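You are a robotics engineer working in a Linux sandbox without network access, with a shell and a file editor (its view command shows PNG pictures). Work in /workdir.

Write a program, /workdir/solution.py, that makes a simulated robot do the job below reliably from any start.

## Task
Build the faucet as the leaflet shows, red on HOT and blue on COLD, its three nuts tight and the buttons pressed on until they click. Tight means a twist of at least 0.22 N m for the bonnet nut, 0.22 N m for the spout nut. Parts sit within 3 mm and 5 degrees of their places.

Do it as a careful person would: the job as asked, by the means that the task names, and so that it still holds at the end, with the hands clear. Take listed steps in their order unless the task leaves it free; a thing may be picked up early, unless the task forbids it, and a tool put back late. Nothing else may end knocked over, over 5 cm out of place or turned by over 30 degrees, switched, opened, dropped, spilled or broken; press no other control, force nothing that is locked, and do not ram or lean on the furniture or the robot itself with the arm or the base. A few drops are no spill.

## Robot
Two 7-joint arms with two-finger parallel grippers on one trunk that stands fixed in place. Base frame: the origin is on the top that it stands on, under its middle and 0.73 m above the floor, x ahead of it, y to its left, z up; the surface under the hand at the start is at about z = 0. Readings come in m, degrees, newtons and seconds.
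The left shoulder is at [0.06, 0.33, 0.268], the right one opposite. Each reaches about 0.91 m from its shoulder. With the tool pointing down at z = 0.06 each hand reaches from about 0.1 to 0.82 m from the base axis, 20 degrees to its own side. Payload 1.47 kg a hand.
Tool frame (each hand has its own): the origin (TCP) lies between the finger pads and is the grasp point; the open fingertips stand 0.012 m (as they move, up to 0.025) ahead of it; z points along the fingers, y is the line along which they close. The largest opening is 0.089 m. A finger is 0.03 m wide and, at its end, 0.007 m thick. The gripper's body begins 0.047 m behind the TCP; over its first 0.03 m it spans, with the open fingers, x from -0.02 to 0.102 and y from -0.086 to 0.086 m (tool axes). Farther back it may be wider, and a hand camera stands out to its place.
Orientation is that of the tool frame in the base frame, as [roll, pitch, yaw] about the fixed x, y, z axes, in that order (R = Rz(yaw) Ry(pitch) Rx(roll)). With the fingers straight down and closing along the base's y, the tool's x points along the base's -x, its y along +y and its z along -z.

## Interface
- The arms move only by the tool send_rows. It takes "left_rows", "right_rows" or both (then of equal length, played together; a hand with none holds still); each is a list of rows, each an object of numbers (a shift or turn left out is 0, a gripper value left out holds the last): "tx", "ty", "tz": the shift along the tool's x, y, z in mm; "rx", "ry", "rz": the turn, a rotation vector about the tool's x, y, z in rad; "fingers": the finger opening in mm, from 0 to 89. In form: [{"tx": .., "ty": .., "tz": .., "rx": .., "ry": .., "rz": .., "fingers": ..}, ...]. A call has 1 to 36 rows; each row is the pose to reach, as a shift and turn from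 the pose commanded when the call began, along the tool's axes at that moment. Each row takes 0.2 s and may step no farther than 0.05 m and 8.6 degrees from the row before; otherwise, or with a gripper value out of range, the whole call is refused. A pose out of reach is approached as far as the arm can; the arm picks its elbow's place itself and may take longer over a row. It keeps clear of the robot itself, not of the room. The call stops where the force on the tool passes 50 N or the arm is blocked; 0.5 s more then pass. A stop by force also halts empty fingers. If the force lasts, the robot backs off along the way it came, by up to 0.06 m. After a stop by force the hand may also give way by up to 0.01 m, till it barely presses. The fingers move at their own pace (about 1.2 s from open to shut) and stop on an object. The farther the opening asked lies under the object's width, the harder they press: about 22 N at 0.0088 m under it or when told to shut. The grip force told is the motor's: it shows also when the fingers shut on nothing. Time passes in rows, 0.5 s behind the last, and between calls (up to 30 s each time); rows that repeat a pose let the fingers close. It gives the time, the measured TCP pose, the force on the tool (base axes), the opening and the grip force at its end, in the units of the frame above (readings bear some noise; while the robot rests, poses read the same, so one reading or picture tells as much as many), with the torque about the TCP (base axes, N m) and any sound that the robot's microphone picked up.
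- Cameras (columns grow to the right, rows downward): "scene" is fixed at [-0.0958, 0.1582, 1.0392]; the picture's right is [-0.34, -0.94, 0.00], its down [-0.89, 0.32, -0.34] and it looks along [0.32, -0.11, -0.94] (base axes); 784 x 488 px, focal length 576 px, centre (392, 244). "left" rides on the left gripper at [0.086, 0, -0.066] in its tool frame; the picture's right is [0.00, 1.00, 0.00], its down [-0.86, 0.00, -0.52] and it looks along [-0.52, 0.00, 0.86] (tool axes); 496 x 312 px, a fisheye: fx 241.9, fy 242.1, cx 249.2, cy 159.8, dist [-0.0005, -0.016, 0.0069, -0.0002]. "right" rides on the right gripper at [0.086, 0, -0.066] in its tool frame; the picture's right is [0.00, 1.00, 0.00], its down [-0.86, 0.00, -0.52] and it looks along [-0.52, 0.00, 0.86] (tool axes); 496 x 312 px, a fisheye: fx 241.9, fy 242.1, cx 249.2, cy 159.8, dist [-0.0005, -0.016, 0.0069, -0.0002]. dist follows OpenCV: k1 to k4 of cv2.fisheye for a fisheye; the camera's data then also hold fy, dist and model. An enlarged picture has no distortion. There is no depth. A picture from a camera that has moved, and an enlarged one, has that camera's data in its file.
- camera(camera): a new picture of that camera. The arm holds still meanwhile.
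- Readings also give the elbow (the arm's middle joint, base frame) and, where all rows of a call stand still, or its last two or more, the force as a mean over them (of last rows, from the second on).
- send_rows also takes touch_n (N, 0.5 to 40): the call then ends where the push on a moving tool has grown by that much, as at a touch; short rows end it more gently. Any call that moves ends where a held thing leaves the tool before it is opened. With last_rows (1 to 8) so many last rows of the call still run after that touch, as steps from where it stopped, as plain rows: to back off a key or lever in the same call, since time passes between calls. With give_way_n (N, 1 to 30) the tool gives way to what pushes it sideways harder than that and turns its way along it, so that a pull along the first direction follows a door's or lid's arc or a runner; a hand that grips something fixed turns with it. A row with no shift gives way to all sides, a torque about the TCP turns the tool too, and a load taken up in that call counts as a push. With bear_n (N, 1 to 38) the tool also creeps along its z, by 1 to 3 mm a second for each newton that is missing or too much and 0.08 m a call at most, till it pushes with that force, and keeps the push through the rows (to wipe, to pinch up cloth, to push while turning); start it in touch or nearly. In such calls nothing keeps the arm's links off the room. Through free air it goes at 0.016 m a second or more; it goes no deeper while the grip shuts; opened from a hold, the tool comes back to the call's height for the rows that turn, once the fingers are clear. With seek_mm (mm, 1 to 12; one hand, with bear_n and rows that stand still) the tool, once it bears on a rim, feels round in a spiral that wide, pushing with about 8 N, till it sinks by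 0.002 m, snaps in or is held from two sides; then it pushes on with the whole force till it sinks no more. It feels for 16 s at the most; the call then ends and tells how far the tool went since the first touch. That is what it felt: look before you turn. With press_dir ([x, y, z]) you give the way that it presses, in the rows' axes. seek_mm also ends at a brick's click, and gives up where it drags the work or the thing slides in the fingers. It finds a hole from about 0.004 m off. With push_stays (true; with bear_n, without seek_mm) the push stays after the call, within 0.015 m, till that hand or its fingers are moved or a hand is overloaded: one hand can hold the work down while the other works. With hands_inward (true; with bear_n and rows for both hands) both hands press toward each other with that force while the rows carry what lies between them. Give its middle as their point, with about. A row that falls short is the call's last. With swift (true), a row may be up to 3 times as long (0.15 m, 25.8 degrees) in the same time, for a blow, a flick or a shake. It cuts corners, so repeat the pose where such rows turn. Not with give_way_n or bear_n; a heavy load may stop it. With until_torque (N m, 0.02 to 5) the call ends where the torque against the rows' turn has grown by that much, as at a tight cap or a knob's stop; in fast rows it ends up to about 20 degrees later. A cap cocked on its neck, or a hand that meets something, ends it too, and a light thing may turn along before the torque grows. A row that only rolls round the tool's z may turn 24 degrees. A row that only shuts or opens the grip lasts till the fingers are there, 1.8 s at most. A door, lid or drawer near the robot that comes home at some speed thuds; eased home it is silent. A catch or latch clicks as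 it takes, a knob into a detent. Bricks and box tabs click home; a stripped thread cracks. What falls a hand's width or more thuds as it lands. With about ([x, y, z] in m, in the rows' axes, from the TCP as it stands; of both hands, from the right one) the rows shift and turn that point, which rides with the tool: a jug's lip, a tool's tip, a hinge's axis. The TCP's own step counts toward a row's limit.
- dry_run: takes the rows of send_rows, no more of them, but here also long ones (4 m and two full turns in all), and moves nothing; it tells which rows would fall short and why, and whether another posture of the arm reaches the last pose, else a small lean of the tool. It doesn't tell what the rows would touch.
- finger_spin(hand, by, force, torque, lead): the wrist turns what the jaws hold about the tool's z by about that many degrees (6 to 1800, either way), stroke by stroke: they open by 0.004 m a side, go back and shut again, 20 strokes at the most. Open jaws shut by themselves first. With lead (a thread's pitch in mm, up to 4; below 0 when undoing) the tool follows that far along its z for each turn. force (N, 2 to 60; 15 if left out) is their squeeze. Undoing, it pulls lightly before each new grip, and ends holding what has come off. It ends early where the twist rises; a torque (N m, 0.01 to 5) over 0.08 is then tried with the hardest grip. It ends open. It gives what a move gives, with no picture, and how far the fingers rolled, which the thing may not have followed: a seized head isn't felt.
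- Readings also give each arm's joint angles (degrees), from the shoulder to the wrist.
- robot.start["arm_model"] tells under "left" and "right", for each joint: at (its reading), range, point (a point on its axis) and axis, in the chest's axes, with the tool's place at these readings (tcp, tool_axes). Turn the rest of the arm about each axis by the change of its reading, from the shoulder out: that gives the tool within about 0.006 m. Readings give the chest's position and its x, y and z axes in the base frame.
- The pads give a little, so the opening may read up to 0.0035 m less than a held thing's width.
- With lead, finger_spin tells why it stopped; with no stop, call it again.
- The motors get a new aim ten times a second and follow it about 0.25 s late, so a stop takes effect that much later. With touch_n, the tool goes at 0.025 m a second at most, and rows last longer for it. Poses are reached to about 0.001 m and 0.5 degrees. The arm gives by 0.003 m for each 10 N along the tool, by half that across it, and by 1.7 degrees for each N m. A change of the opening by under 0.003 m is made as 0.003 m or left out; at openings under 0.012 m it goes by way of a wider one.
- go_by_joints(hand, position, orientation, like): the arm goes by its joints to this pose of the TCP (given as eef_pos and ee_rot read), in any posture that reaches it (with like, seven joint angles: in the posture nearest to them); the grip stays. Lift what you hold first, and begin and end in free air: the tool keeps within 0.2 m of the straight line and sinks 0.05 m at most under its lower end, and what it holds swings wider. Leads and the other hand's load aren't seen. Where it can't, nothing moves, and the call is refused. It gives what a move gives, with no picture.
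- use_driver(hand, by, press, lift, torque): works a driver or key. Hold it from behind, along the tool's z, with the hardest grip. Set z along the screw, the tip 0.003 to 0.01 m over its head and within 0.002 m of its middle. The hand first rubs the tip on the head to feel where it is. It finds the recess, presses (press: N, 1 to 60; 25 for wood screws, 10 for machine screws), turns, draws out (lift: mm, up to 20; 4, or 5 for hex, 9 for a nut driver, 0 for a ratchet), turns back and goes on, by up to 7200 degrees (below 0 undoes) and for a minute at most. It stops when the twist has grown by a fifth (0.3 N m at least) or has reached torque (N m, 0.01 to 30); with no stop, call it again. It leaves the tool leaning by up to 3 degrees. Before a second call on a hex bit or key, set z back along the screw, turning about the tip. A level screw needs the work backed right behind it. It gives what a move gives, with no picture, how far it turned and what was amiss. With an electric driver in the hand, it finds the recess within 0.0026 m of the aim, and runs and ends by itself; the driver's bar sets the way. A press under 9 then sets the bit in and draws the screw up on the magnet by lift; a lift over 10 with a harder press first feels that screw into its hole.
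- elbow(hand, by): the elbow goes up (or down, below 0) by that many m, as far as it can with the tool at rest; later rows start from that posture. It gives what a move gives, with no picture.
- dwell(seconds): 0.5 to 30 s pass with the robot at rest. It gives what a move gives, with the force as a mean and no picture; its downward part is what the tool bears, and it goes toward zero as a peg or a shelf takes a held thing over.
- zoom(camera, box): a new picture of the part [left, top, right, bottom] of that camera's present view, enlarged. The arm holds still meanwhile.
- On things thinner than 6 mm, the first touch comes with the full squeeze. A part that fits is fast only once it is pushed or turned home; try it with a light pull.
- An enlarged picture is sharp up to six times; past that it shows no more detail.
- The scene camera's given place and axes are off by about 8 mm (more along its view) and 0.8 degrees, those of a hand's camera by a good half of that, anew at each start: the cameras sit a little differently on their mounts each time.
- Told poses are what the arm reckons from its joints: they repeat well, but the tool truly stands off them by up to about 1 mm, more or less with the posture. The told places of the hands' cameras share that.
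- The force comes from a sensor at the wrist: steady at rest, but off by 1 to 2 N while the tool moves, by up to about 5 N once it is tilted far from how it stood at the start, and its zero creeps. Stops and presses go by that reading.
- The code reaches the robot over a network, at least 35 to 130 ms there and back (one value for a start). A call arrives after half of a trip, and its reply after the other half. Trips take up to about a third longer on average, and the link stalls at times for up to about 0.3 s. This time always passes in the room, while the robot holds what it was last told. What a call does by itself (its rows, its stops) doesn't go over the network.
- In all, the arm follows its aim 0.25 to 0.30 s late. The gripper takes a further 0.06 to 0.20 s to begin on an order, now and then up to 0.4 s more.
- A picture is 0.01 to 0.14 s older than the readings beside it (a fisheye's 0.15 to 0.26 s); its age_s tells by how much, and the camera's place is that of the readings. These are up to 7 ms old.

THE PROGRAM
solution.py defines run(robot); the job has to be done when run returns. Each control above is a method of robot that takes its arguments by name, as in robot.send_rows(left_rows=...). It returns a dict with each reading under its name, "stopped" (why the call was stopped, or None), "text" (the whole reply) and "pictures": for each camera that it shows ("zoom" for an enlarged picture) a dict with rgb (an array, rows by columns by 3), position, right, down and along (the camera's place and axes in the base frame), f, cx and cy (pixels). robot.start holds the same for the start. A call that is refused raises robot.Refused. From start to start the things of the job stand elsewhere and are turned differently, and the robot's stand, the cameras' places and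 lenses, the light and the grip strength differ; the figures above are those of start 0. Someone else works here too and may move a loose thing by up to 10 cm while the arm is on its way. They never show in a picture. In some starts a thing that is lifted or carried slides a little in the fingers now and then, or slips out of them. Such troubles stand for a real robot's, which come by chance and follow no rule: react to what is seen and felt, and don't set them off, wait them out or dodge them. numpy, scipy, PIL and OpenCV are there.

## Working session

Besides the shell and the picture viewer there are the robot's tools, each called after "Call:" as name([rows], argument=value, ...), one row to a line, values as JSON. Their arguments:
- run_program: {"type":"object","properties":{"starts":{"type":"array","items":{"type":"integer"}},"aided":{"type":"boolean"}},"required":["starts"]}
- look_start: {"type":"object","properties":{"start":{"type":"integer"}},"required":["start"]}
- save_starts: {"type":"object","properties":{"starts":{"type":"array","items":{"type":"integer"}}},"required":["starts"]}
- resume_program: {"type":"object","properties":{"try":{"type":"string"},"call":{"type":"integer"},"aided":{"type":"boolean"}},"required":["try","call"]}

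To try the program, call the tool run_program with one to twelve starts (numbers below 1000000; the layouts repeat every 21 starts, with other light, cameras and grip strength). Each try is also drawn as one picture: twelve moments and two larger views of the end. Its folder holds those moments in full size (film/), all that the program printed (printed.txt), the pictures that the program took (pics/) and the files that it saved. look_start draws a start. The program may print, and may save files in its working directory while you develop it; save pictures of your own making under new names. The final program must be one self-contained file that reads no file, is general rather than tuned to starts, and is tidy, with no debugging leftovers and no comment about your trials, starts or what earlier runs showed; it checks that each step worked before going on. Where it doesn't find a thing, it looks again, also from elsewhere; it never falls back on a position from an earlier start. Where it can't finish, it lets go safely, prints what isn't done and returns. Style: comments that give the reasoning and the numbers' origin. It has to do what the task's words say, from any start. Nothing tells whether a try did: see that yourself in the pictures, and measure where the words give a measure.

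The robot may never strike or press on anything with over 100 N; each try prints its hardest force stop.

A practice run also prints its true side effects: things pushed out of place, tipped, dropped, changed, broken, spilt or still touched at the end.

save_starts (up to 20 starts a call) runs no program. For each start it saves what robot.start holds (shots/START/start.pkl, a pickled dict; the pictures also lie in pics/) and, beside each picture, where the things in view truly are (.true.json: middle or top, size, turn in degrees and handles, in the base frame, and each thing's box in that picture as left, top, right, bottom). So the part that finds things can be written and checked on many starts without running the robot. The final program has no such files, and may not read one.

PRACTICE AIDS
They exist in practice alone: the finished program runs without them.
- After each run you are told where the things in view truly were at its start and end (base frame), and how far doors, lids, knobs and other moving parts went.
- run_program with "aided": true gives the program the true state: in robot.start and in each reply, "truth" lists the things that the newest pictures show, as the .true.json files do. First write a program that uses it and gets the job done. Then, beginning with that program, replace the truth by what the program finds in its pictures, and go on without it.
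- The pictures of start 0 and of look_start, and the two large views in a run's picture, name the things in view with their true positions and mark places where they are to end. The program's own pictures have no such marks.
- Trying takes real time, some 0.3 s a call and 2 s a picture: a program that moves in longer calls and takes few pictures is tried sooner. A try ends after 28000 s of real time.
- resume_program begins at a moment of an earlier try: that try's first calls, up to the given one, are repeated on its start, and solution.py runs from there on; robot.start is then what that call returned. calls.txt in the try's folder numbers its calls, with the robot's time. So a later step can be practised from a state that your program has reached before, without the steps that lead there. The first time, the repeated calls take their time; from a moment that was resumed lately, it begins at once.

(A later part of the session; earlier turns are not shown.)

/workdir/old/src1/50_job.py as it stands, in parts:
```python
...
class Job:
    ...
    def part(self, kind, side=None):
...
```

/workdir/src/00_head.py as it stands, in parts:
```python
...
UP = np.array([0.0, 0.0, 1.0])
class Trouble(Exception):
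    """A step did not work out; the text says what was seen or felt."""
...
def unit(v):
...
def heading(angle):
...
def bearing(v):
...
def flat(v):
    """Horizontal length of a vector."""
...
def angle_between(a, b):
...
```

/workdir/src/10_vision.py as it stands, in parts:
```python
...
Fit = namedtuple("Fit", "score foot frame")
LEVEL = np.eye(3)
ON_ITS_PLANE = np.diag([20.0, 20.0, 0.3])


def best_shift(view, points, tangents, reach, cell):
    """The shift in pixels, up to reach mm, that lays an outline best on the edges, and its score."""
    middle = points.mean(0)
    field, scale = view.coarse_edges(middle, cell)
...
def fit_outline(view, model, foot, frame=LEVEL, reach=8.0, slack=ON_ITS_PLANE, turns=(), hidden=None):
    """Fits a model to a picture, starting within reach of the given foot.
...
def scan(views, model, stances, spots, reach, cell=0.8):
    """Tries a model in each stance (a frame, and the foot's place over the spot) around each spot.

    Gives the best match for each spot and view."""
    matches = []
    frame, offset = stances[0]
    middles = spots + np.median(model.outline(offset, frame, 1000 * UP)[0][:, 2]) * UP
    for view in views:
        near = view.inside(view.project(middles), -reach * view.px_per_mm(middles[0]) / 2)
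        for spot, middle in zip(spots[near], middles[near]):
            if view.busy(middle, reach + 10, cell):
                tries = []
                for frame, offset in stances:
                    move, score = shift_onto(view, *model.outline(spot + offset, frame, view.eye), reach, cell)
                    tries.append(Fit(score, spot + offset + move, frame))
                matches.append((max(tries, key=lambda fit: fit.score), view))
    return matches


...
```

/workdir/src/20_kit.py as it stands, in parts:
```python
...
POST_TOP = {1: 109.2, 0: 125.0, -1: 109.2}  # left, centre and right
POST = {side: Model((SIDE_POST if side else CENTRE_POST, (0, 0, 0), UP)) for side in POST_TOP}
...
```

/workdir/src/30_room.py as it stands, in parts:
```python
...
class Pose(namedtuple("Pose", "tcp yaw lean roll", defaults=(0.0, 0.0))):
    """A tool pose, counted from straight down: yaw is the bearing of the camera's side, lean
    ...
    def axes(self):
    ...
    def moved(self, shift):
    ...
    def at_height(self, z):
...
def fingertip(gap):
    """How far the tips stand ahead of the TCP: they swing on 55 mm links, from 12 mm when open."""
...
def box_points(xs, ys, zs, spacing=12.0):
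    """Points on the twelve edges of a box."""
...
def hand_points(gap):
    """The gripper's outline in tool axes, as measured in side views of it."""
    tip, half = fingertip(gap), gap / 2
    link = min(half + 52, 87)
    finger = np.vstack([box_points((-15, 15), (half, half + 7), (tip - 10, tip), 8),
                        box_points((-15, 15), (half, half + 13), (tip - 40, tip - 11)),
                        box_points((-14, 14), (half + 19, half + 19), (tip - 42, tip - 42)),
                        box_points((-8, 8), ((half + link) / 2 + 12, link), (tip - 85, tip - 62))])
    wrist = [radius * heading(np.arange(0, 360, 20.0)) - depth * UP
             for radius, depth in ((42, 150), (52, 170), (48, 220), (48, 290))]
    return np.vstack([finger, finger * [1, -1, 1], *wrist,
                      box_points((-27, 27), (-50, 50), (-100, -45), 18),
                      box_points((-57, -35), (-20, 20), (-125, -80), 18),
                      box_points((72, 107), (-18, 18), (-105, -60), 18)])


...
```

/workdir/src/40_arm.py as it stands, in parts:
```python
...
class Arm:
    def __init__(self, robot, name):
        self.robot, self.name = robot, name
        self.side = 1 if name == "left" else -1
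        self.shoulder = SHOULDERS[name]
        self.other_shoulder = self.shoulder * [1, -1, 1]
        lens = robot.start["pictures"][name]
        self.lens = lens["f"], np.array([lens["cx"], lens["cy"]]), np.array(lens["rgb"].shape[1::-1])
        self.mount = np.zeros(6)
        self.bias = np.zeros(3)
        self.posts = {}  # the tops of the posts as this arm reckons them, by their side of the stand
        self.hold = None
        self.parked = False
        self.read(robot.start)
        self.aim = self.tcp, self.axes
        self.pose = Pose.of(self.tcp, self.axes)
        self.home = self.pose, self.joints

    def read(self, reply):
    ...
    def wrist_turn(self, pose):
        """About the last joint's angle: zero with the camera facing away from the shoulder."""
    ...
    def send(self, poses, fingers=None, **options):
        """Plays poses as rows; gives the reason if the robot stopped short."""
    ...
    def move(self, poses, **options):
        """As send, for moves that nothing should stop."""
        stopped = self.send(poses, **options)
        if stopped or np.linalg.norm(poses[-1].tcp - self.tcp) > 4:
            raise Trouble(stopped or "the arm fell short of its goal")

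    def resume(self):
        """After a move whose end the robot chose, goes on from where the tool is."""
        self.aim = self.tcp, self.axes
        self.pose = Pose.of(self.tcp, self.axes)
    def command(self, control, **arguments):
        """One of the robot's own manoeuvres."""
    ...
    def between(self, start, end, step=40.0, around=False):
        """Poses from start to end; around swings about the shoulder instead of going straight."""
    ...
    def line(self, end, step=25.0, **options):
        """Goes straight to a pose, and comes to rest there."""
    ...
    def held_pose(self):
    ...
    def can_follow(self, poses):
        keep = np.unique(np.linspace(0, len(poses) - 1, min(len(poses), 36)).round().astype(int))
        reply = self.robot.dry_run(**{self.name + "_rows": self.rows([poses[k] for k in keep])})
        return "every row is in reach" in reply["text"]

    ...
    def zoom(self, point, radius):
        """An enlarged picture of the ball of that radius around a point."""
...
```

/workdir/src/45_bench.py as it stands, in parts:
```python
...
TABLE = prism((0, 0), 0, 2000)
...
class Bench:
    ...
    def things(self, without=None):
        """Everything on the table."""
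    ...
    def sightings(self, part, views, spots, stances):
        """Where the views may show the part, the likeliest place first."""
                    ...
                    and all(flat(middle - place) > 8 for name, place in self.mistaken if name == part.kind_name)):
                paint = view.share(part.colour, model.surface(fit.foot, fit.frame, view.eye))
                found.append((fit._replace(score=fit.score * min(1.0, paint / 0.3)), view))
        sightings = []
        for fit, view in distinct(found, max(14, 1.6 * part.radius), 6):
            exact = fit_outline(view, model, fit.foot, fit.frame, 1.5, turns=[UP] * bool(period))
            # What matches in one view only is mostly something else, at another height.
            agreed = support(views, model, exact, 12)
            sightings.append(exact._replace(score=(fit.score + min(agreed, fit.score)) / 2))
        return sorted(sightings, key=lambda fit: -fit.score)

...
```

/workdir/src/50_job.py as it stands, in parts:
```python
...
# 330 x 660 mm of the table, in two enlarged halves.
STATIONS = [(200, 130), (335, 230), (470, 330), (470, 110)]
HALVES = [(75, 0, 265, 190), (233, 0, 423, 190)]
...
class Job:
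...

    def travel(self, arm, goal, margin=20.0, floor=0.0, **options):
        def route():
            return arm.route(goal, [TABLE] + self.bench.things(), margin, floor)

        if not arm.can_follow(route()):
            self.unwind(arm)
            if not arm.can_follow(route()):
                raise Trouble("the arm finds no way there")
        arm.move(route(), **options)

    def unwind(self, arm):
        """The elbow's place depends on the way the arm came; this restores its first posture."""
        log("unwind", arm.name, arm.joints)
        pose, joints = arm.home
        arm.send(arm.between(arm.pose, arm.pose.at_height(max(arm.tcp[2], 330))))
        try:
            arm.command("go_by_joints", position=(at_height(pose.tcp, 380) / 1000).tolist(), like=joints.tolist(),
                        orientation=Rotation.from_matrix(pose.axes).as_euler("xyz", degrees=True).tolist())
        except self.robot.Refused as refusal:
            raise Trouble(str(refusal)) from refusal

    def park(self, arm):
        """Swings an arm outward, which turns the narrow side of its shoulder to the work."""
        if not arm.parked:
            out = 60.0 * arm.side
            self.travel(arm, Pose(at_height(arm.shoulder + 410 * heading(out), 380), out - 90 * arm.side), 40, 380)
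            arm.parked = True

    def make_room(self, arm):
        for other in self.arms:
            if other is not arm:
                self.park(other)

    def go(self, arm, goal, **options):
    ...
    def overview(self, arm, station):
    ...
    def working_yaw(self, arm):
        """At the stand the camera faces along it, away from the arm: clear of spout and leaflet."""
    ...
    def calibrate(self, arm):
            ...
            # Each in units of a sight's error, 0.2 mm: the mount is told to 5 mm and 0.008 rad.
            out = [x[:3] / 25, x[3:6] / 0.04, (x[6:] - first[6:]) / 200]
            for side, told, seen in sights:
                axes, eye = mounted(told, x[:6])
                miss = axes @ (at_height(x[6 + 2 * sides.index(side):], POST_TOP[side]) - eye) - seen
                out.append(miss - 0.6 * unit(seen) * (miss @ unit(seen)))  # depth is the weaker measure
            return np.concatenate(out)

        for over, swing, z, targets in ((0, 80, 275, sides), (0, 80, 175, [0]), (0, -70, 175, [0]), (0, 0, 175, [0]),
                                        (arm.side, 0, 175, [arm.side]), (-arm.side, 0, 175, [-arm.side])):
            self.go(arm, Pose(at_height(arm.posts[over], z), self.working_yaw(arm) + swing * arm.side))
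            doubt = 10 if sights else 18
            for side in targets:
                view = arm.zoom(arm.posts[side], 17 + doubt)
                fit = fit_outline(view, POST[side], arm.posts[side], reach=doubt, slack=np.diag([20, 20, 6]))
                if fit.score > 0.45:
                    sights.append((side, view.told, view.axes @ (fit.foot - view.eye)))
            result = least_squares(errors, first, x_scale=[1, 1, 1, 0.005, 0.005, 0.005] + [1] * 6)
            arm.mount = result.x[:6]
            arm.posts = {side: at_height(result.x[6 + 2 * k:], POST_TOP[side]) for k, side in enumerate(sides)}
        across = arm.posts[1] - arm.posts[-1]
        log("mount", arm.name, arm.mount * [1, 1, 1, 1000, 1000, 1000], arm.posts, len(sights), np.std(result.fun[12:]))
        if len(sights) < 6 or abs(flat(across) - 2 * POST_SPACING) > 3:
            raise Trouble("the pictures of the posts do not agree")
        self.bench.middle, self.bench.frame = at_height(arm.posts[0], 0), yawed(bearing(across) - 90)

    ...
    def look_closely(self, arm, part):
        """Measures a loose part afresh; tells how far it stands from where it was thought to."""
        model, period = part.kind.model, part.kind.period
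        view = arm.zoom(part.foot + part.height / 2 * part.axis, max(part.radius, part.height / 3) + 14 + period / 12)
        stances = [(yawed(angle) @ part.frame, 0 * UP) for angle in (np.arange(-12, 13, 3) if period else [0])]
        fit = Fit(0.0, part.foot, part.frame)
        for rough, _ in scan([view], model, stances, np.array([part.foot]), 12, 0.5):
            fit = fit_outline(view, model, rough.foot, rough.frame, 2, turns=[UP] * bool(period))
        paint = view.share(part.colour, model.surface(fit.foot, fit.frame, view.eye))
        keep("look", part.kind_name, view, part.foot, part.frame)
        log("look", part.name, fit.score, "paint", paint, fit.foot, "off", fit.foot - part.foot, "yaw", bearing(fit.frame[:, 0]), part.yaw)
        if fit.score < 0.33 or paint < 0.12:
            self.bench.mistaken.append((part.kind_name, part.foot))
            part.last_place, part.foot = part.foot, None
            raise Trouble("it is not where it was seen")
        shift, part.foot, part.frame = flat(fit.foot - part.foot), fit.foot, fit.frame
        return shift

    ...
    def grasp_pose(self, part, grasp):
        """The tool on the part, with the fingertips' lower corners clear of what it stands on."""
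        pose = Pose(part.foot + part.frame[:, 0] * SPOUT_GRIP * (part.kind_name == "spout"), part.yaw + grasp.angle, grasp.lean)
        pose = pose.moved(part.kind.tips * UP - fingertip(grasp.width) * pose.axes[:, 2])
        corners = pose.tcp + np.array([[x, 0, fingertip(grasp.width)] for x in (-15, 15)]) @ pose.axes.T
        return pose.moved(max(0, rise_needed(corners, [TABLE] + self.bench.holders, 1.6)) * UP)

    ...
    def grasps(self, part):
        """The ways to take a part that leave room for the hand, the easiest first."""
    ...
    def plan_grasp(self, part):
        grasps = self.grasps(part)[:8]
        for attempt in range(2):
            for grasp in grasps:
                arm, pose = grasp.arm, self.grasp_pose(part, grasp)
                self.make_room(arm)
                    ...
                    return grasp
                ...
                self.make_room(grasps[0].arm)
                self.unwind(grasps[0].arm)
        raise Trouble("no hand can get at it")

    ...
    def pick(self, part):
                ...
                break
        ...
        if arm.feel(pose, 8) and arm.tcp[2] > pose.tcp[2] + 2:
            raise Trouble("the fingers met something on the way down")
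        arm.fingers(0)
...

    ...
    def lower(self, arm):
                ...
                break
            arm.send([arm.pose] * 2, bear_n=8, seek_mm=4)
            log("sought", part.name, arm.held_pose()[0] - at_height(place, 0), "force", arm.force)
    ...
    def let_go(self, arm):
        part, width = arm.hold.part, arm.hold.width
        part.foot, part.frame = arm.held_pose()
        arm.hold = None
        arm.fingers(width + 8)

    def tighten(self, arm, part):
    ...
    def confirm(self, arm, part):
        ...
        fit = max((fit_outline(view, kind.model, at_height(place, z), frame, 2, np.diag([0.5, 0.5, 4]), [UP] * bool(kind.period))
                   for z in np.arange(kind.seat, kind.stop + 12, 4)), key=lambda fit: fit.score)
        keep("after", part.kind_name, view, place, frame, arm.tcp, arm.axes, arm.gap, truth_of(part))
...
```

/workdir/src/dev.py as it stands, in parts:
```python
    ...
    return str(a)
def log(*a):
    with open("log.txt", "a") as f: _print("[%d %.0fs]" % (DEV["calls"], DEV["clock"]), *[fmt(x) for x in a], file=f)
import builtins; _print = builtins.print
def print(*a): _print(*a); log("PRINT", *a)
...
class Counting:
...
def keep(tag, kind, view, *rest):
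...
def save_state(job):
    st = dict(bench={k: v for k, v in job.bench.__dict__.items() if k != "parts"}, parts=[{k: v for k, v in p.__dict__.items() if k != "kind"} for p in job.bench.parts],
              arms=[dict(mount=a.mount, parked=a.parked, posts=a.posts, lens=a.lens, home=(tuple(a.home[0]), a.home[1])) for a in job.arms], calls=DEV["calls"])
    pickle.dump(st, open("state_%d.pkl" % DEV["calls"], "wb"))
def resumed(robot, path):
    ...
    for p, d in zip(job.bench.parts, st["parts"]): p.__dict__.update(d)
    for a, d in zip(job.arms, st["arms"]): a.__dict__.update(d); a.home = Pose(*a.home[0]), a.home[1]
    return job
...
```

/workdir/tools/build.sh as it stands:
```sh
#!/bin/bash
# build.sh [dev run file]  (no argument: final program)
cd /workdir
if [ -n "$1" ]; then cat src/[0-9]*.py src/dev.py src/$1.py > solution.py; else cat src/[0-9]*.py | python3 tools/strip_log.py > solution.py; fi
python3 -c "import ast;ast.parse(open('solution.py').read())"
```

View /workdir/v/a.png

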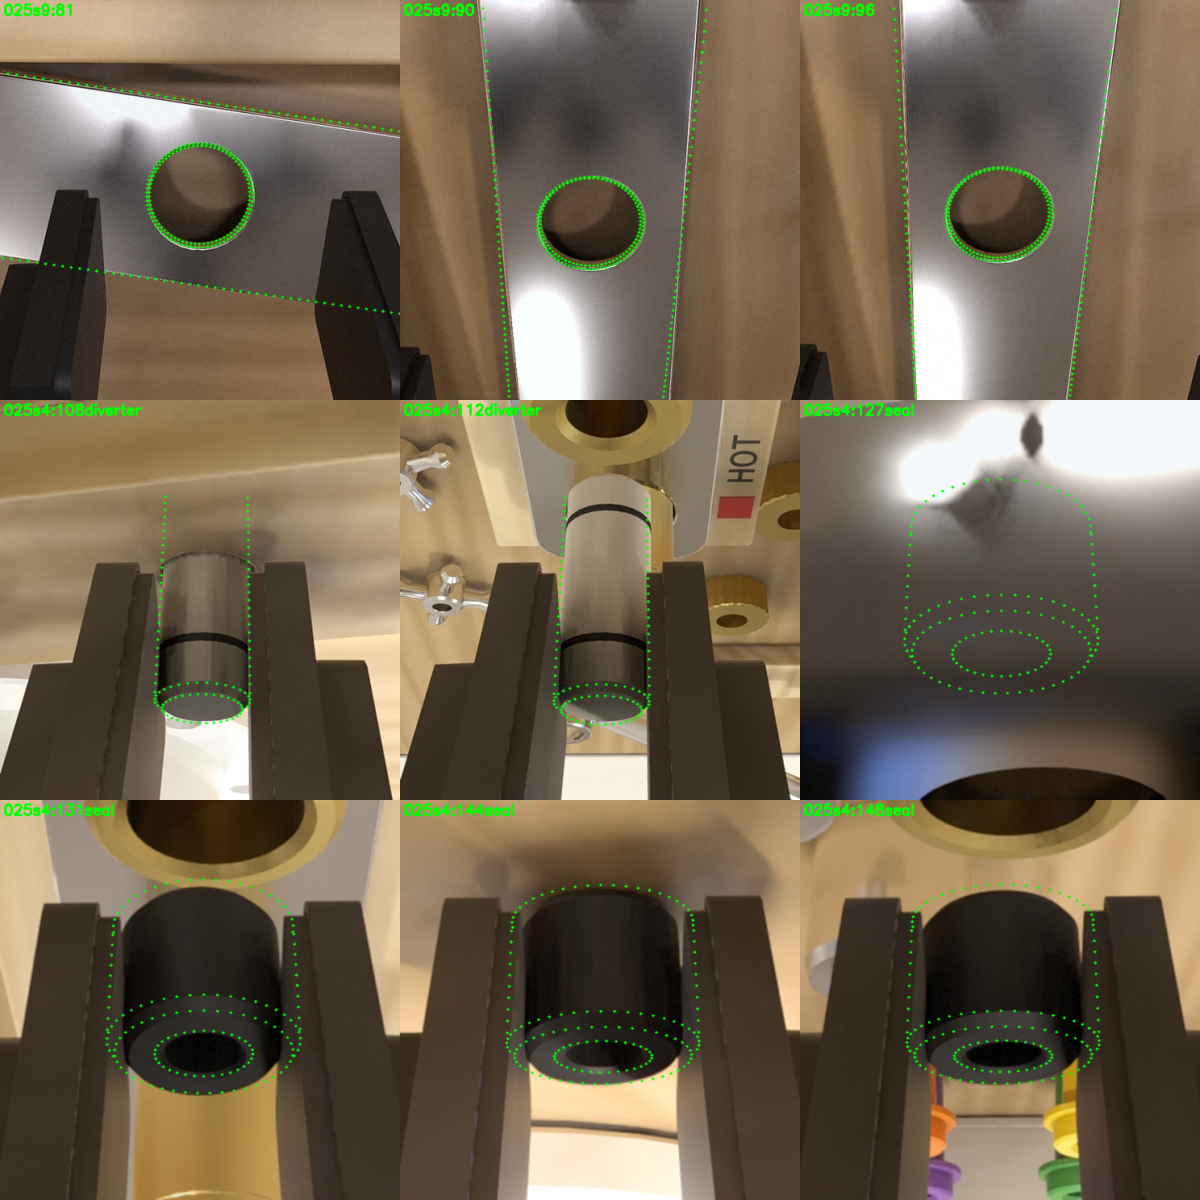

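```bash
cd /workdir && ls runs/025_start3/pics | tail -20; python3 tools/mont.py v/a.png 4 300 $(ls runs/025_start3/pics/*.png | tail -8)
```

```text
061_zoom.json
061_zoom.png
065_zoom.json
065_zoom.png
072_zoom.json
072_zoom.png
073_zoom.json
073_zoom.png
074_zoom.json
074_zoom.png
077_zoom.json
077_zoom.png
081_zoom.json
081_zoom.png
084_zoom.json
084_zoom.png
087_zoom.json
087_zoom.png
091_zoom.json
091_zoom.png
```

View /workdir/v/a.png

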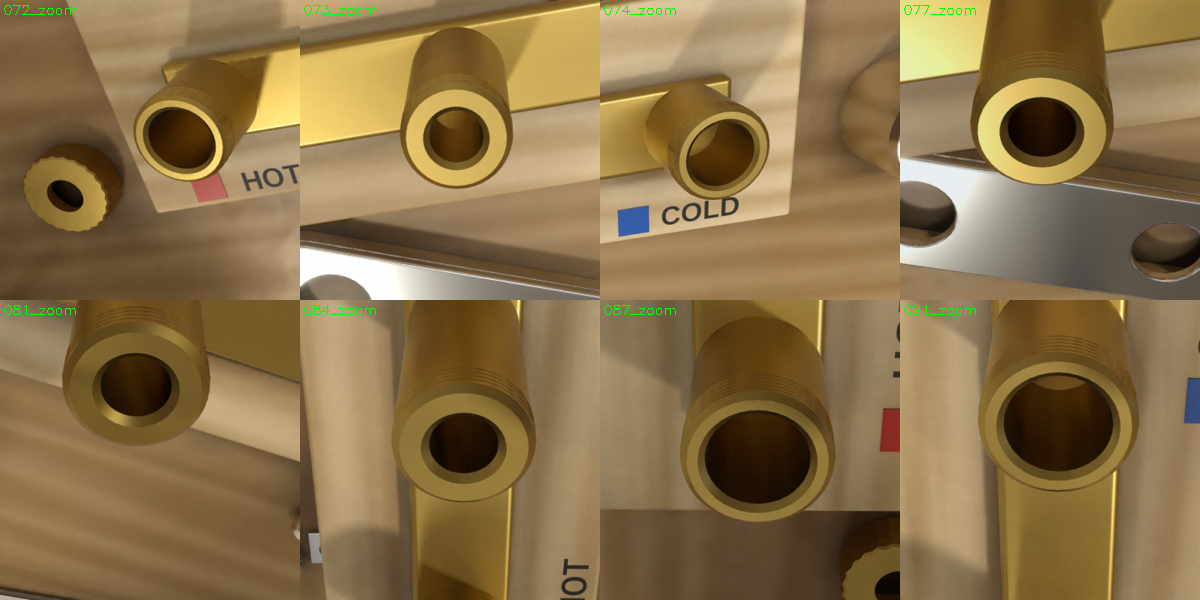

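```bash
cd /workdir && python3 - <<'E'
def sub(p,a,b):
    s=open(p).read(); assert s.count(a)==1,(p,a,s.count(a)); open(p,'w').write(s.replace(a,b))
sub('src/30_room.py','''                        box_points((-14, 14), (half + 19, half + 19), (tip - 42, tip - 42)),
                        box_points((-8, 8), ((half + link) / 2 + 12, link), (tip - 85, tip - 62))])''',
'''                        [(x, half + y, tip - z) for x in (-14, 0, 14) for y, z in ((19, 42), (23, 48), (28, 54))],
                        box_points((-8, 8), (half + 33, link), (tip - 85, tip - 59), 8)])''')
sub('src/50_job.py','''        for over, swing, z, targets in ((0, 80, 275, sides), (0, 80, 175, [0]), (0, -70, 175, [0]), (0, 0, 175, [0]),
                                        (arm.side, 0, 175, [arm.side]), (-arm.side, 0, 175, [-arm.side])):
            self.go(arm, Pose(at_height(arm.posts[over], z), self.working_yaw(arm) + swing * arm.side))
            doubt = 10 if sights else 18
            for side in targets:
                view = arm.zoom(arm.posts[side], 17 + doubt)
                fit = fit_outline(view, POST[side], arm.posts[side], reach=doubt, slack=np.diag([20, 20, 6]))
                if fit.score > 0.45:
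                    sights.append((side, view.told, view.axes @ (fit.foot - view.eye)))
            result = least_squares(errors, first, x_scale=[1, 1, 1, 0.005, 0.005, 0.005] + [1] * 6)
            arm.mount = result.x[:6]
            arm.posts = {side: at_height(result.x[6 + 2 * k:], POST_TOP[side]) for k, side in enumerate(sides)}
''','''        for over, swing, z, targets in ((0, 80, 275, sides), (0, 0, 225, [0]), (0, -70, 175, [0]), (0, 80, 175, [0]),
                                        (0, 0, 175, [0]), (arm.side, 0, 175, [arm.side]), (-arm.side, 0, 175, [-arm.side])):
            self.go(arm, Pose(at_height(arm.posts[over], z), self.working_yaw(arm) + swing * arm.side))
            doubt = 22 if len(sights) < 5 else 12
            for side in targets:
                view = arm.zoom(arm.posts[side], 15 + doubt)
                # The post's size in the picture is open too, so the fit starts at several distances.
                fit = max((fit_outline(view, POST[side], arm.posts[side] + far * unit(arm.posts[side] - view.eye),
                                       reach=doubt, slack=np.diag([20, 20, 20])) for far in (0, -8, 8)), key=by_score)
                keep("post", side, view, arm.posts[side])
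                log("post", side, fit.score, fit.foot - arm.posts[side])
                if fit.score > 0.55:
                    sights.append((side, view.told, view.axes @ (fit.foot - view.eye)))
            result = least_squares(errors, first, x_scale=[1, 1, 1, 0.005, 0.005, 0.005] + [1] * 6, loss="soft_l1", f_scale=0.4)
            arm.mount = result.x[:6]
            arm.posts = {side: at_height(result.x[6 + 2 * k:], POST_TOP[side]) for k, side in enumerate(sides)}
''')
sub('src/10_vision.py','''ON_ITS_PLANE = np.diag([20.0, 20.0, 0.3])
''','''ON_ITS_PLANE = np.diag([20.0, 20.0, 0.3])


def by_score(fit):
    return fit.score
''')
sub('src/10_vision.py','max(tries, key=lambda fit: fit.score)','max(tries, key=by_score)')
sub('src/50_job.py','''        shift, part.foot, part.frame = flat(fit.foot - part.foot), fit.foot, fit.frame
''','''        shift, part.foot, part.frame = flat(fit.foot - part.foot), at_height(fit.foot, part.foot[2]), fit.frame
''')
sub('src/45_bench.py','''            sightings.append(exact._replace(score=(fit.score + min(agreed, fit.score)) / 2))''',
'''            sightings.append(Fit((fit.score + min(agreed, fit.score)) / 2, at_height(exact.foot, fit.foot[2]), exact.frame))''')
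sub('src/50_job.py','''        pose = pose.moved(part.kind.tips * UP - fingertip(grasp.width) * pose.axes[:, 2])
''','''        # A leaning hand takes the part near the low corner of its pads, which reaches deepest.
        aside, dip = np.clip(-grasp.lean / 2, -8, 8), abs(np.sin(np.radians(grasp.lean)))
        pose = pose.moved((part.kind.tips + 5 * dip) * UP - pose.axes @ [aside, 0, fingertip(grasp.width)])
''')
sub('src/50_job.py','''            arm.send([arm.pose] * 2, bear_n=8, seek_mm=4)''','''            arm.send([arm.pose] * 2, bear_n=8, seek_mm=4, press_dir=(-UP @ arm.axes).tolist())''')
sub('src/50_job.py','''            raise Trouble("the fingers met something on the way down")''','''            log("met", arm.tcp - pose.tcp, arm.force)
            raise Trouble("the fingers met something on the way down")''')
sub('src/50_job.py','''            part.foot, part.frame = arm.held_pose()
            arm.hold = None
            self.tighten(arm, part)
''','''            if angle_between(-arm.axes[:, 2], UP) > 3:
                self.let_go(arm)
                place = at_height(arm.posts[self.bench.side(part.post)], part.foot[2] + part.kind.tips + fingertip(arm.gap))
                arm.line(Pose(place + 4 * UP, arm.pose.yaw))
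                arm.line(Pose(place, arm.pose.yaw))
            else:
                part.foot, part.frame = arm.held_pose()
                arm.hold = None
            self.tighten(arm, part)
''')
sub('src/40_arm.py','''        stopped = self.send(poses, **options)
        if stopped or np.linalg.norm(poses[-1].tcp - self.tcp) > 4:
''','''        stopped = self.send(poses, **options)
        if not stopped and 4 < np.linalg.norm(poses[-1].tcp - self.tcp) < 40:  # the elbow may still be on its way
            log("short", poses[-1].tcp - self.tcp, self.joints)
            stopped = self.send(self.between(self.pose, poses[-1]) + poses[-1:], **options)
        if stopped or np.linalg.norm(poses[-1].tcp - self.tcp) > 4:
            log("short", poses[-1].tcp - self.tcp, self.joints)
''')
sub('src/40_arm.py','''        return "every row is in reach" in reply["text"]''','''        log(*(["dry ok"] if "every row is in reach" in reply["text"] else ["dry", reply["text"][:400], self.joints, [poses[k] for k in keep[::4]], poses[-1]]))
        return "every row is in reach" in reply["text"]''')
sub('src/dev.py','''def log(*a):
''','''def log(*a):
    if a[0] == "dry ok": return
''')
sub('src/50_job.py','for z in np.arange(kind.seat, kind.stop + 12, 4)), key=lambda fit: fit.score)','for z in np.arange(kind.seat, kind.stop + 12, 4)), key=by_score)')
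E
cat > src/dev_x.py <<'E'


def run(robot):
    job = Job(Counting(robot))
    try: job.overview(job.arms[0], STATIONS[0])
    except Trouble as t: print(t)
E
tools/build.sh dev_x
```

```text
(no output)
```

Call:
run_program(starts=[0])

```text
start 0: the program ran to its end; ended at 8 s after 6 calls; force stops 0; side effects: none; picture: runs/026_start0/film.png
truly, at the start (base frame, m): cover plate middle [0.233, -0.082, 0.007], turned -91.0 degrees; valve seal middle [0.166, -0.141, 0.007], turned -103.0 degrees; hot cartridge middle [0.175, 0.144, 0.037], turned -93.0 degrees; valve shroud middle [0.323, -0.246, 0.025], turned -92.0 degrees; cross handle middle [0.406, 0.142, 0.008], turned -70.0 degrees; valve seal middle [0.246, -0.347, 0.007], turned -120.0 degrees; cold cartridge middle [0.18, 0.244, 0.037], turned -93.0 degrees; valve shroud middle [0.332, -0.381, 0.025], turned -93.0 degrees; cross handle middle [0.383, 0.272, 0.008], turned -47.0 degrees; spray diverter middle [0.177, 0.194, 0.022], turned -93.0 degrees; bearing ring middle [0.52, -0.258, 0.004], turned -72.0 degrees; swivel spout middle [0.395, 0.381, 0.056], turned -101.0 degrees; bonnet nut middle [0.251, 0.164, 0.009], turned -97.0 degrees; hot button middle [0.389, -0.373, 0.006], turned -124.0 degrees; bonnet nut middle [0.315, 0.174, 0.009], turned -68.0 degrees; cold button middle [0.398, -0.217, 0.006], turned -121.0 degrees
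truly, at the end (base frame, m): cover plate middle [0.233, -0.082, 0.007], turned -91.0 degrees; valve seal middle [0.166, -0.141, 0.007], turned -103.0 degrees; hot cartridge middle [0.175, 0.144, 0.037], turned -93.0 degrees; valve shroud middle [0.323, -0.246, 0.025], turned -92.0 degrees; cross handle middle [0.406, 0.142, 0.008], turned -70.0 degrees; valve seal middle [0.246, -0.347, 0.007], turned -120.0 degrees; cold cartridge middle [0.18, 0.244, 0.037], turned -93.0 degrees; valve shroud middle [0.332, -0.381, 0.025], turned -93.0 degrees; cross handle middle [0.383, 0.272, 0.008], turned -47.0 degrees; spray diverter middle [0.177, 0.194, 0.022], turned -93.0 degrees; bearing ring middle [0.52, -0.258, 0.004], turned -72.0 degrees; swivel spout middle [0.395, 0.381, 0.056], turned -101.0 degrees; bonnet nut middle [0.251, 0.164, 0.009], turned -97.0 degrees; hot button middle [0.389, -0.373, 0.006], turned -124.0 degrees; bonnet nut middle [0.315, 0.174, 0.009], turned -68.0 degrees; cold button middle [0.398, -0.217, 0.006], turned -121.0 degrees
the arm finds no way there
```

```bash
cd /workdir && cat runs/026_start0/log.txt
```

```text
[3 5s] dry left hand would fall short: row 26, 27 (row 26: joint 1, 7 at its end (1 is at the shoulder); short by 0.003 m and 36.0 degrees; another posture of the arm reaches the last pose) [  68.3  -33.1  -27.1  114.9  -14.4   95.  -136.2] (([340.3 175.9 393.4] 187.20 0.68 -0.00) ([311.4 158.5 378.1] 216.00 3.40 -0.00) ([281.9 145.  362.8] 244.80 6.12 -0.00) ([252.2 135.6 347.6] 273.60 8.84 -0.00) ([222.9 130.1 332.3] 302.40 11.56 -0.00) ([194.4 128.3 317. ] 331.20 14.28 -0.00) ([167.1 130.  301.7] 360.00 17.00 0.00)) ([137.1 130.  301.7] 0 17 0.00)
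[3 5s] unwind left [  68.3  -33.1  -27.1  114.9  -14.4   95.  -136.2]
[6 7s] dry left hand would fall short: row 26, 27 (row 26: joint 1, 7 at its end (1 is at the shoulder); short by 0.003 m and 36.0 degrees; another posture of the arm reaches the last pose) [  67.9  -34.   -27.4  118.3  -14.8   92.5 -136. ] (([340.5 176.  376.7] 187.20 0.78 -0.00) ([311.6 158.5 364.2] 216.00 3.48 -0.00) ([282.  145.1 351.7] 244.80 6.18 -0.00) ([252.3 135.6 339.2] 273.60 8.89 -0.00) ([222.9 130.1 326.7] 302.40 11.59 -0.00) ([194.4 128.3 314.2] 331.20 14.30 -0.00) ([167.1 130.  301.7] 360.00 17.00 0.00)) ([137.1 130.  301.7] 0 17 0.00)
[6 7s] PRINT the arm finds no way there
```

```bash
cd /workdir && python3 - <<'E'
import pickle,numpy as np
np.set_printoptions(precision=3,suppress=True)
s=pickle.load(open('shots/0/start.pkl','rb'))
for a in ('left','right'):
    m=s['arm_model'][a]; print(a, type(m), m.keys() if hasattr(m,'keys') else len(m))
    print(m)
E
cat src/dev_survey.py | head -30; grep -n "def overview" -A8 runs/023_start0/solution.py
```

```text
left <class 'dict'> dict_keys(['at', 'range', 'point', 'axis', 'slides', 'tcp', 'tool_axes'])
{'at': [68.32, -33.09, -27.14, 114.9, -14.42, 95.04, -136.21], 'range': [[-175.0, 175.0], [-116.0, 118.0], [-175.0, 175.0], [-3.0, 181.0], [-175.0, 175.0], [-95.0, 178.0], [-175.0, 175.0]], 'point': [[0.06, 0.33, 0.0], [0.06, 0.33, 0.0], [0.0009, 0.4787, 0.2455], [0.0376, 0.4511, 0.271], [0.2926, 0.2336, 0.3759], [0.2926, 0.2336, 0.3759], [0.3474, 0.181, 0.2789]], 'axis': [[0.0, 0.0, -1.0], [0.9293, 0.3694, 0.0], [0.2017, -0.5074, -0.8378], [0.6858, 0.6838, -0.249], [-0.7192, 0.6892, -0.088], [0.692, 0.7219, -0.001], [0.0007, 0.0008, 1.0]], 'slides': [False, False, False, False, False, False, False], 'tcp': [0.3473, 0.1809, 0.1291], 'tool_axes':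 [[-1.0, 0.0, 0.0007], [0.0, 1.0, -0.0008], [-0.0007, -0.0008, -1.0]]}
right <class 'dict'> dict_keys(['at', 'range', 'point', 'axis', 'slides', 'tcp', 'tool_axes'])
{'at': [57.41, -24.0, -20.4, 124.77, -8.3, 78.01, -139.59], 'range': [[-175.0, 175.0], [-116.0, 118.0], [-175.0, 175.0], [-3.0, 181.0], [-175.0, 175.0], [-95.0, 178.0], [-175.0, 175.0]], 'point': [[0.06, -0.33, 0.0], [0.06, -0.33, 0.0], [-0.0042, -0.4304, 0.2677], [0.0355, -0.4024, 0.2877], [0.31, -0.1835, 0.2915], [0.31, -0.1835, 0.2915], [0.3679, -0.1342, 0.1945]], 'axis': [[0.0, 0.0, 1.0], [-0.8426, 0.5386, 0.0], [-0.219, -0.3426, 0.9136], [-0.6182, 0.7731, 0.1418], [0.745, 0.6338, -0.2079], [-0.6479, 0.7617, 0.0005], [-0.0004, 0.0003, -1.0]], 'slides': [False, False, False, False, False, False, False], 'tcp': [0.3678, -0.1342, 0.0447], 'tool_axes': [[-1.0, 0.0004, 0.0004], [0.0004, 1.0, 0.0003], [-0.0004, 0.0003, -1.0]]}


def run(robot):
    robot = Counting(robot)
    arms = Arm(robot, "left"), Arm(robot, "right")
    unknown = [prism((0, 0), 170, 2000), prism((760, 0), 280, 0, 0, 400, 2000)]
    truth = {}
    def note():
        for t in DEV["truth"] or []: truth[t["name"], tuple(t["centre"])] = t
    def park(arm):
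        out = 60.0 * arm.side
        s = arm.send(arm.route(Pose(at_height(arm.shoulder + 410 * heading(out), 380), out - 90 * arm.side), unknown, 40, floor=380))
        if s: log(s)
    for arm, other in (arms, arms[::-1]):
        park(other)
        for x, y in ((200, 130), (335, 230), (470, 330), (470, 110)):
            pose = Pose(np.zeros(3), 0, 17)
            pose = pose.moved([x, y * arm.side, 390] - pose.axes @ CAMERA_PLACE)
            s = arm.send(arm.route(pose, unknown) + [pose], fingers=89)
            if s or np.linalg.norm(arm.tcp - pose.tcp) > 2: log(arm.name, x, y, s, arm.tcp - pose.tcp)
            for box in ((75, 0, 265, 190), (233, 0, 423, 190)):
                keep("survey", arm.name, arm.picture(box)); note()
    pickle.dump(list(truth.values()), open("truth.pkl", "wb"))
```

```bash
cd /workdir && cat > tools/sub.py <<'E'
def sub(p,a,b):
    p='/workdir/src/'+p; s=open(p).read(); assert s.count(a)==1,(p,a,s.count(a)); open(p,'w').write(s.replace(a,b))
def cut(p,start,end,b):
    "replace from start up to (not including) end"
    p='/workdir/src/'+p; s=open(p).read(); assert s.count(start)==1,(p,start,s.count(start)); i=s.index(start); j=s.index(end,i+1) if end else len(s)
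    open(p,'w').write(s[:i]+b+s[j:])
E
python3 - <<'E'
exec(open('/workdir/tools/sub.py').read())
cut('50_job.py','    def travel(','    def park(','''    def travel(self, arm, goal, margin=20.0, floor=0.0, **options):
        def route():
            return arm.route(goal, [TABLE] + self.bench.things(), margin, floor)

        if not arm.can_follow(route()):
            self.unwind(arm, goal)
            if not arm.can_follow(route()):
                raise Trouble("the arm finds no way there")
        arm.move(route(), **options)

    def unwind(self, arm, goal):
        """The elbow's place depends on the way the arm came, and may drive a joint to its end. High
        over everything, this gives the arm its plainest posture for the goal."""
        def perch(pose):
            out = pose.tcp - arm.shoulder
            reach = np.clip(flat(out), 280, 450) * heading(bearing(out))
            return Pose(at_height(arm.shoulder + reach, 380), pose.yaw)

        log("unwind", arm.name, arm.joints)
        arm.send(arm.route(perch(arm.pose), [TABLE] + self.bench.things()))
        if arm.tcp[2] < 300:
            raise Trouble("the arm cannot rise")
        pose = perch(goal)
        like = np.array([bearing(pose.tcp - arm.shoulder), 0, 0, 0, 0, 0, -arm.wrist_turn(pose)]) * -arm.side
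        try:
            arm.command("go_by_joints", position=(pose.tcp / 1000).tolist(), like=(like + [0, -25, 0, 100, 0, 95, 0]).tolist(),
                        orientation=Rotation.from_matrix(pose.axes).as_euler("xyz", degrees=True).tolist())
        except self.robot.Refused as refusal:
            raise Trouble(str(refusal)) from refusal
        log("unwound", arm.joints)

''')
sub('50_job.py','self.unwind(grasps[0].arm)','self.unwind(grasps[0].arm, self.grasp_pose(part, grasps[0]))')
sub('50_job.py','STATIONS = [(200, 130),','STATIONS = [(200, 105),')
sub('40_arm.py','''        self.home = self.pose, self.joints
''','')
sub('dev.py',', home=(tuple(a.home[0]), a.home[1]))',')')
sub('dev.py','; a.home = Pose(*a.home[0]), a.home[1]','')
E
tools/build.sh dev_run
```

```text
(no output)
```

Call:
run_program(starts=[0,3,4,9], aided=true)

```text
start 0: the program ran to its end; ended at 509 s after 346 calls; force stops 0; side effects: none; picture: runs/027_start0/film.png
truly, at the start (base frame, m): cover plate middle [0.233, -0.082, 0.007], turned -91.0 degrees; valve seal middle [0.166, -0.141, 0.007], turned -103.0 degrees; hot cartridge middle [0.175, 0.144, 0.037], turned -93.0 degrees; valve shroud middle [0.323, -0.246, 0.025], turned -92.0 degrees; cross handle middle [0.406, 0.142, 0.008], turned -70.0 degrees; valve seal middle [0.246, -0.347, 0.007], turned -120.0 degrees; cold cartridge middle [0.18, 0.244, 0.037], turned -93.0 degrees; valve shroud middle [0.332, -0.381, 0.025], turned -93.0 degrees; cross handle middle [0.383, 0.272, 0.008], turned -47.0 degrees; spray diverter middle [0.177, 0.194, 0.022], turned -93.0 degrees; bearing ring middle [0.52, -0.258, 0.004], turned -72.0 degrees; swivel spout middle [0.395, 0.381, 0.056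], turned -101.0 degrees; bonnet nut middle [0.251, 0.164, 0.009], turned -97.0 degrees; hot button middle [0.389, -0.373, 0.006], turned -124.0 degrees; bonnet nut middle [0.315, 0.174, 0.009], turned -68.0 degrees; cold button middle [0.398, -0.217, 0.006], turned -121.0 degrees
truly, at the end (base frame, m): cover plate middle [0.36, -0.05, 0.07], turned -90.0 degrees; valve seal middle [0.36, -0.152, 0.08], turned -78.0 degrees; hot cartridge middle [0.36, 0.052, 0.119], turned -120.0 degrees; valve shroud middle [0.323, -0.246, 0.025], turned -92.0 degrees; cross handle middle [0.406, 0.142, 0.008], turned -70.0 degrees; valve seal middle [0.36, 0.052, 0.08], turned -31.0 degrees; cold cartridge middle [0.36, -0.152, 0.119], turned -153.0 degrees; valve shroud middle [0.332, -0.381, 0.025], turned -93.0 degrees; cross handle middle [0.383, 0.272, 0.008], turned -47.0 degrees; spray diverter middle [0.361, -0.05, 0.116], turned -103.0 degrees; bearing ring middle [0.36, -0.05, 0.081], turned 105.0 degrees; swivel spout middle [0.395, 0.381, 0.056], turned -101.0 degrees; bonnet nut middle [0.251, 0.164, 0.009], turned -97.0 degrees; hot button middle [0.389, -0.373, 0.006], turned -124.0 degrees; bonnet nut middle [0.315, 0.174, 0.009], turned -68.0 degrees; cold button middle [0.398, -0.217, 0.006], turned -121.0 degrees
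hot bonnet nut: it is not where it was seen
hot bonnet nut: it is not where it was seen
hot bonnet nut: it is not where it was seen
hot bonnet nut: it is nowhere to be seen
hot bonnet nut: it is nowhere to be seen
Giving up: the hot bonnet nut could not be fitted
Not done: hot bonnet nut, cold bonnet nut, spout, hot shroud, cold shroud, spout nut, hot handle, cold handle, hot button, cold button

start 3: the program ran to its end; ended at 1006 s after 414 calls; force stops 0; side effects: none; picture: runs/027_start3/film.png
truly, at the start (base frame, m): cover plate middle [0.221, -0.075, 0.007], turned -110.0 degrees; valve seal middle [0.108, -0.133, 0.007], turned -126.0 degrees; hot cartridge middle [0.191, 0.173, 0.037], turned -107.0 degrees; valve shroud middle [0.333, -0.265, 0.025], turned -87.0 degrees; cross handle middle [0.448, 0.072, 0.008], turned -36.0 degrees; valve seal middle [0.194, -0.295, 0.007], turned -91.0 degrees; cold cartridge middle [0.22, 0.269, 0.037], turned -107.0 degrees; valve shroud middle [0.327, -0.346, 0.025], turned -71.0 degrees; cross handle middle [0.429, 0.238, 0.008], turned -71.0 degrees; spray diverter middle [0.205, 0.221, 0.022], turned -107.0 degrees; bearing ring middle [0.525, -0.343, 0.004], turned -73.0 degrees; swivel spout middle [0.382, 0.363, 0.056], turned -77.0 degrees; bonnet nut middle [0.312, 0.159, 0.009], turned -73.0 degrees; hot button middle [0.464, -0.251, 0.006], turned -119.0 degrees; bonnet nut middle [0.304, 0.241, 0.009], turned -69.0 degrees; cold button middle [0.404, -0.219, 0.006], turned -83.0 degrees
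truly, at the end (base frame, m): cover plate middle [0.361, -0.05, 0.07], turned -90.0 degrees; valve seal middle [0.36, 0.052, 0.08], turned -86.0 degrees; hot cartridge middle [0.36, 0.052, 0.119], turned -151.0 degrees; valve shroud middle [0.36, 0.052, 0.102], turned -11.0 degrees; cross handle middle [0.361, -0.152, 0.135], turned -89.0 degrees; valve seal middle [0.361, -0.152, 0.08], turned -44.0 degrees; cold cartridge middle [0.36, -0.151, 0.119], turned 178.0 degrees; valve shroud middle [0.36, -0.152, 0.102], turned 19.0 degrees; cross handle middle [0.36, 0.053, 0.135], turned -90.0 degrees; spray diverter middle [0.36, -0.05, 0.116], turned -168.0 degrees; bearing ring middle [0.36, -0.05, 0.081], turned 16.0 degrees; swivel spout middle [0.278, -0.047, 0.127], turned -92.0 degrees; bonnet nut middle [0.36, -0.152, 0.109], turned -93.0 degrees; hot button middle [0.36, 0.052, 0.149], turned -43.0 degrees; bonnet nut middle [0.36, 0.052, 0.109], turned -149.0 degrees; cold button middle [0.36, -0.151, 0.149], turned 98.0 degrees
The faucet is built.

start 4: the program ran to its end; ended at 1043 s after 435 calls; force stops 0; side effects: none; picture: runs/027_start4/film.png
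truly, at the start (base frame, m): cover plate middle [0.157, -0.025, 0.007], turned -73.0 degrees; valve seal middle [0.194, -0.207, 0.007], turned -128.0 degrees; hot cartridge middle [0.162, 0.202, 0.037], turned -95.0 degrees; valve shroud middle [0.251, -0.209, 0.025], turned -89.0 degrees; cross handle middle [0.406, 0.173, 0.008], turned -70.0 degrees; valve seal middle [0.145, -0.225, 0.007], turned -85.0 degrees; cold cartridge middle [0.17, 0.302, 0.037], turned -95.0 degrees; valve shroud middle [0.277, -0.311, 0.025], turned -101.0 degrees; cross handle middle [0.406, 0.284, 0.008], turned -20.0 degrees; spray diverter middle [0.166, 0.252, 0.022], turned -95.0 degrees; bearing ring middle [0.413, -0.201, 0.004], turned -119.0 degrees; swivel spout middle [0.27, 0.39, 0.056], turned -90.0 degrees; bonnet nut middle [0.238, 0.2, 0.009], turned -105.0 degrees; hot button middle [0.424, -0.266, 0.006], turned -106.0 degrees; bonnet nut middle [0.257, 0.298, 0.009], turned -93.0 degrees; cold button middle [0.4, -0.104, 0.006], turned -118.0 degrees
truly, at the end (base frame, m): cover plate middle [0.31, 0.001, 0.07], turned -90.0 degrees; valve seal middle [0.311, -0.102, 0.08], turned -36.0 degrees; hot cartridge middle [0.31, 0.102, 0.119], turned -140.0 degrees; valve shroud middle [0.31, 0.101, 0.102], turned -29.0 degrees; cross handle middle [0.31, -0.102, 0.135], turned -180.0 degrees; cold cartridge middle [0.31, -0.102, 0.119], turned -170.0 degrees; valve shroud middle [0.31, -0.102, 0.102], turned -11.0 degrees; cross handle middle [0.311, 0.101, 0.135], turned -90.0 degrees; spray diverter middle [0.31, 0.0, 0.116], turned -171.0 degrees; bearing ring middle [0.31, 0.0, 0.081], turned -45.0 degrees; swivel spout middle [0.228, 0.003, 0.127], turned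 -93.0 degrees; bonnet nut middle [0.31, 0.102, 0.109], turned 175.0 degrees; hot button middle [0.31, 0.102, 0.149], turned -31.0 degrees; bonnet nut middle [0.31, -0.102, 0.109], turned -172.0 degrees; cold button middle [0.31, -0.102, 0.149], turned -28.0 degrees; spout nut middle [0.31, 0.0, 0.128], turned -116.0 degrees
cold handle: it slipped out of the fingers
The faucet is built.

start 9: the program ran to its end; ended at 563 s after 364 calls; force stops 0; side effects: none; picture: runs/027_start9/film.png
truly, at the start (base frame, m): cover plate middle [0.225, -0.013, 0.007], turned -98.0 degrees; valve seal middle [0.066, -0.123, 0.007], turned -67.0 degrees; hot cartridge middle [0.171, 0.208, 0.037], turned -89.0 degrees; valve shroud middle [0.267, -0.191, 0.025], turned -100.0 degrees; cross handle middle [0.391, 0.147, 0.008], turned -99.0 degrees; valve seal middle [0.075, -0.198, 0.007], turned -105.0 degrees; cold cartridge middle [0.169, 0.308, 0.037], turned -89.0 degrees; valve shroud middle [0.211, -0.329, 0.025], turned -83.0 degrees; cross handle middle [0.396, 0.288, 0.008], turned -65.0 degrees; spray diverter middle [0.17, 0.258, 0.022], turned -89.0 degrees; bearing ring middle [0.429, -0.33, 0.004], turned -91.0 degrees; swivel spout middle [0.389, 0.406, 0.056], turned -79.0 degrees; bonnet nut middle [0.264, 0.211, 0.009], turned -63.0 degrees; hot button middle [0.355, -0.247, 0.006], turned -115.0 degrees; bonnet nut middle [0.266, 0.32, 0.009], turned -83.0 degrees; cold button middle [0.444, -0.118, 0.006], turned -118.0 degrees
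truly, at the end (base frame, m): cover plate middle [0.309, 0.0, 0.07], turned -90.0 degrees; valve seal middle [0.31, -0.101, 0.08], turned -23.0 degrees; hot cartridge middle [0.138, 0.137, 0.014], turned -95.0 degrees; valve shroud middle [0.267, -0.191, 0.025], turned -100.0 degrees; cross handle middle [0.391, 0.147, 0.008], turned -99.0 degrees; valve seal middle [0.31, 0.102, 0.099], turned -103.0 degrees; cold cartridge middle [0.169, 0.308, 0.037], turned -89.0 degrees; valve shroud middle [0.211, -0.329, 0.025], turned -83.0 degrees; cross handle middle [0.396, 0.288, 0.008], turned -65.0 degrees; spray diverter middle [0.31, 0.001, 0.116], turned -117.0 degrees; bearing ring middle [0.31, 0.0, 0.081], turned -1.0 degrees; swivel spout middle [0.389, 0.406, 0.056], turned -79.0 degrees; bonnet nut middle [0.264, 0.211, 0.009], turned -63.0 degrees; hot button middle [0.355, -0.247, 0.006], turned -115.0 degrees; bonnet nut middle [0.266, 0.32, 0.009], turned -83.0 degrees; cold button middle [0.444, -0.118, 0.006], turned -118.0 degrees
hot cartridge: it slipped out of the fingers
hot cartridge: it is nowhere to be seen
hot cartridge: it is nowhere to be seen
hot cartridge: it is nowhere to be seen
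hot cartridge: it is nowhere to be seen
Giving up: the hot cartridge could not be fitted
Not done: hot cartridge, cold cartridge, hot bonnet nut, cold bonnet nut, spout, hot shroud, cold shroud, spout nut, hot handle, cold handle, hot button, cold button
```

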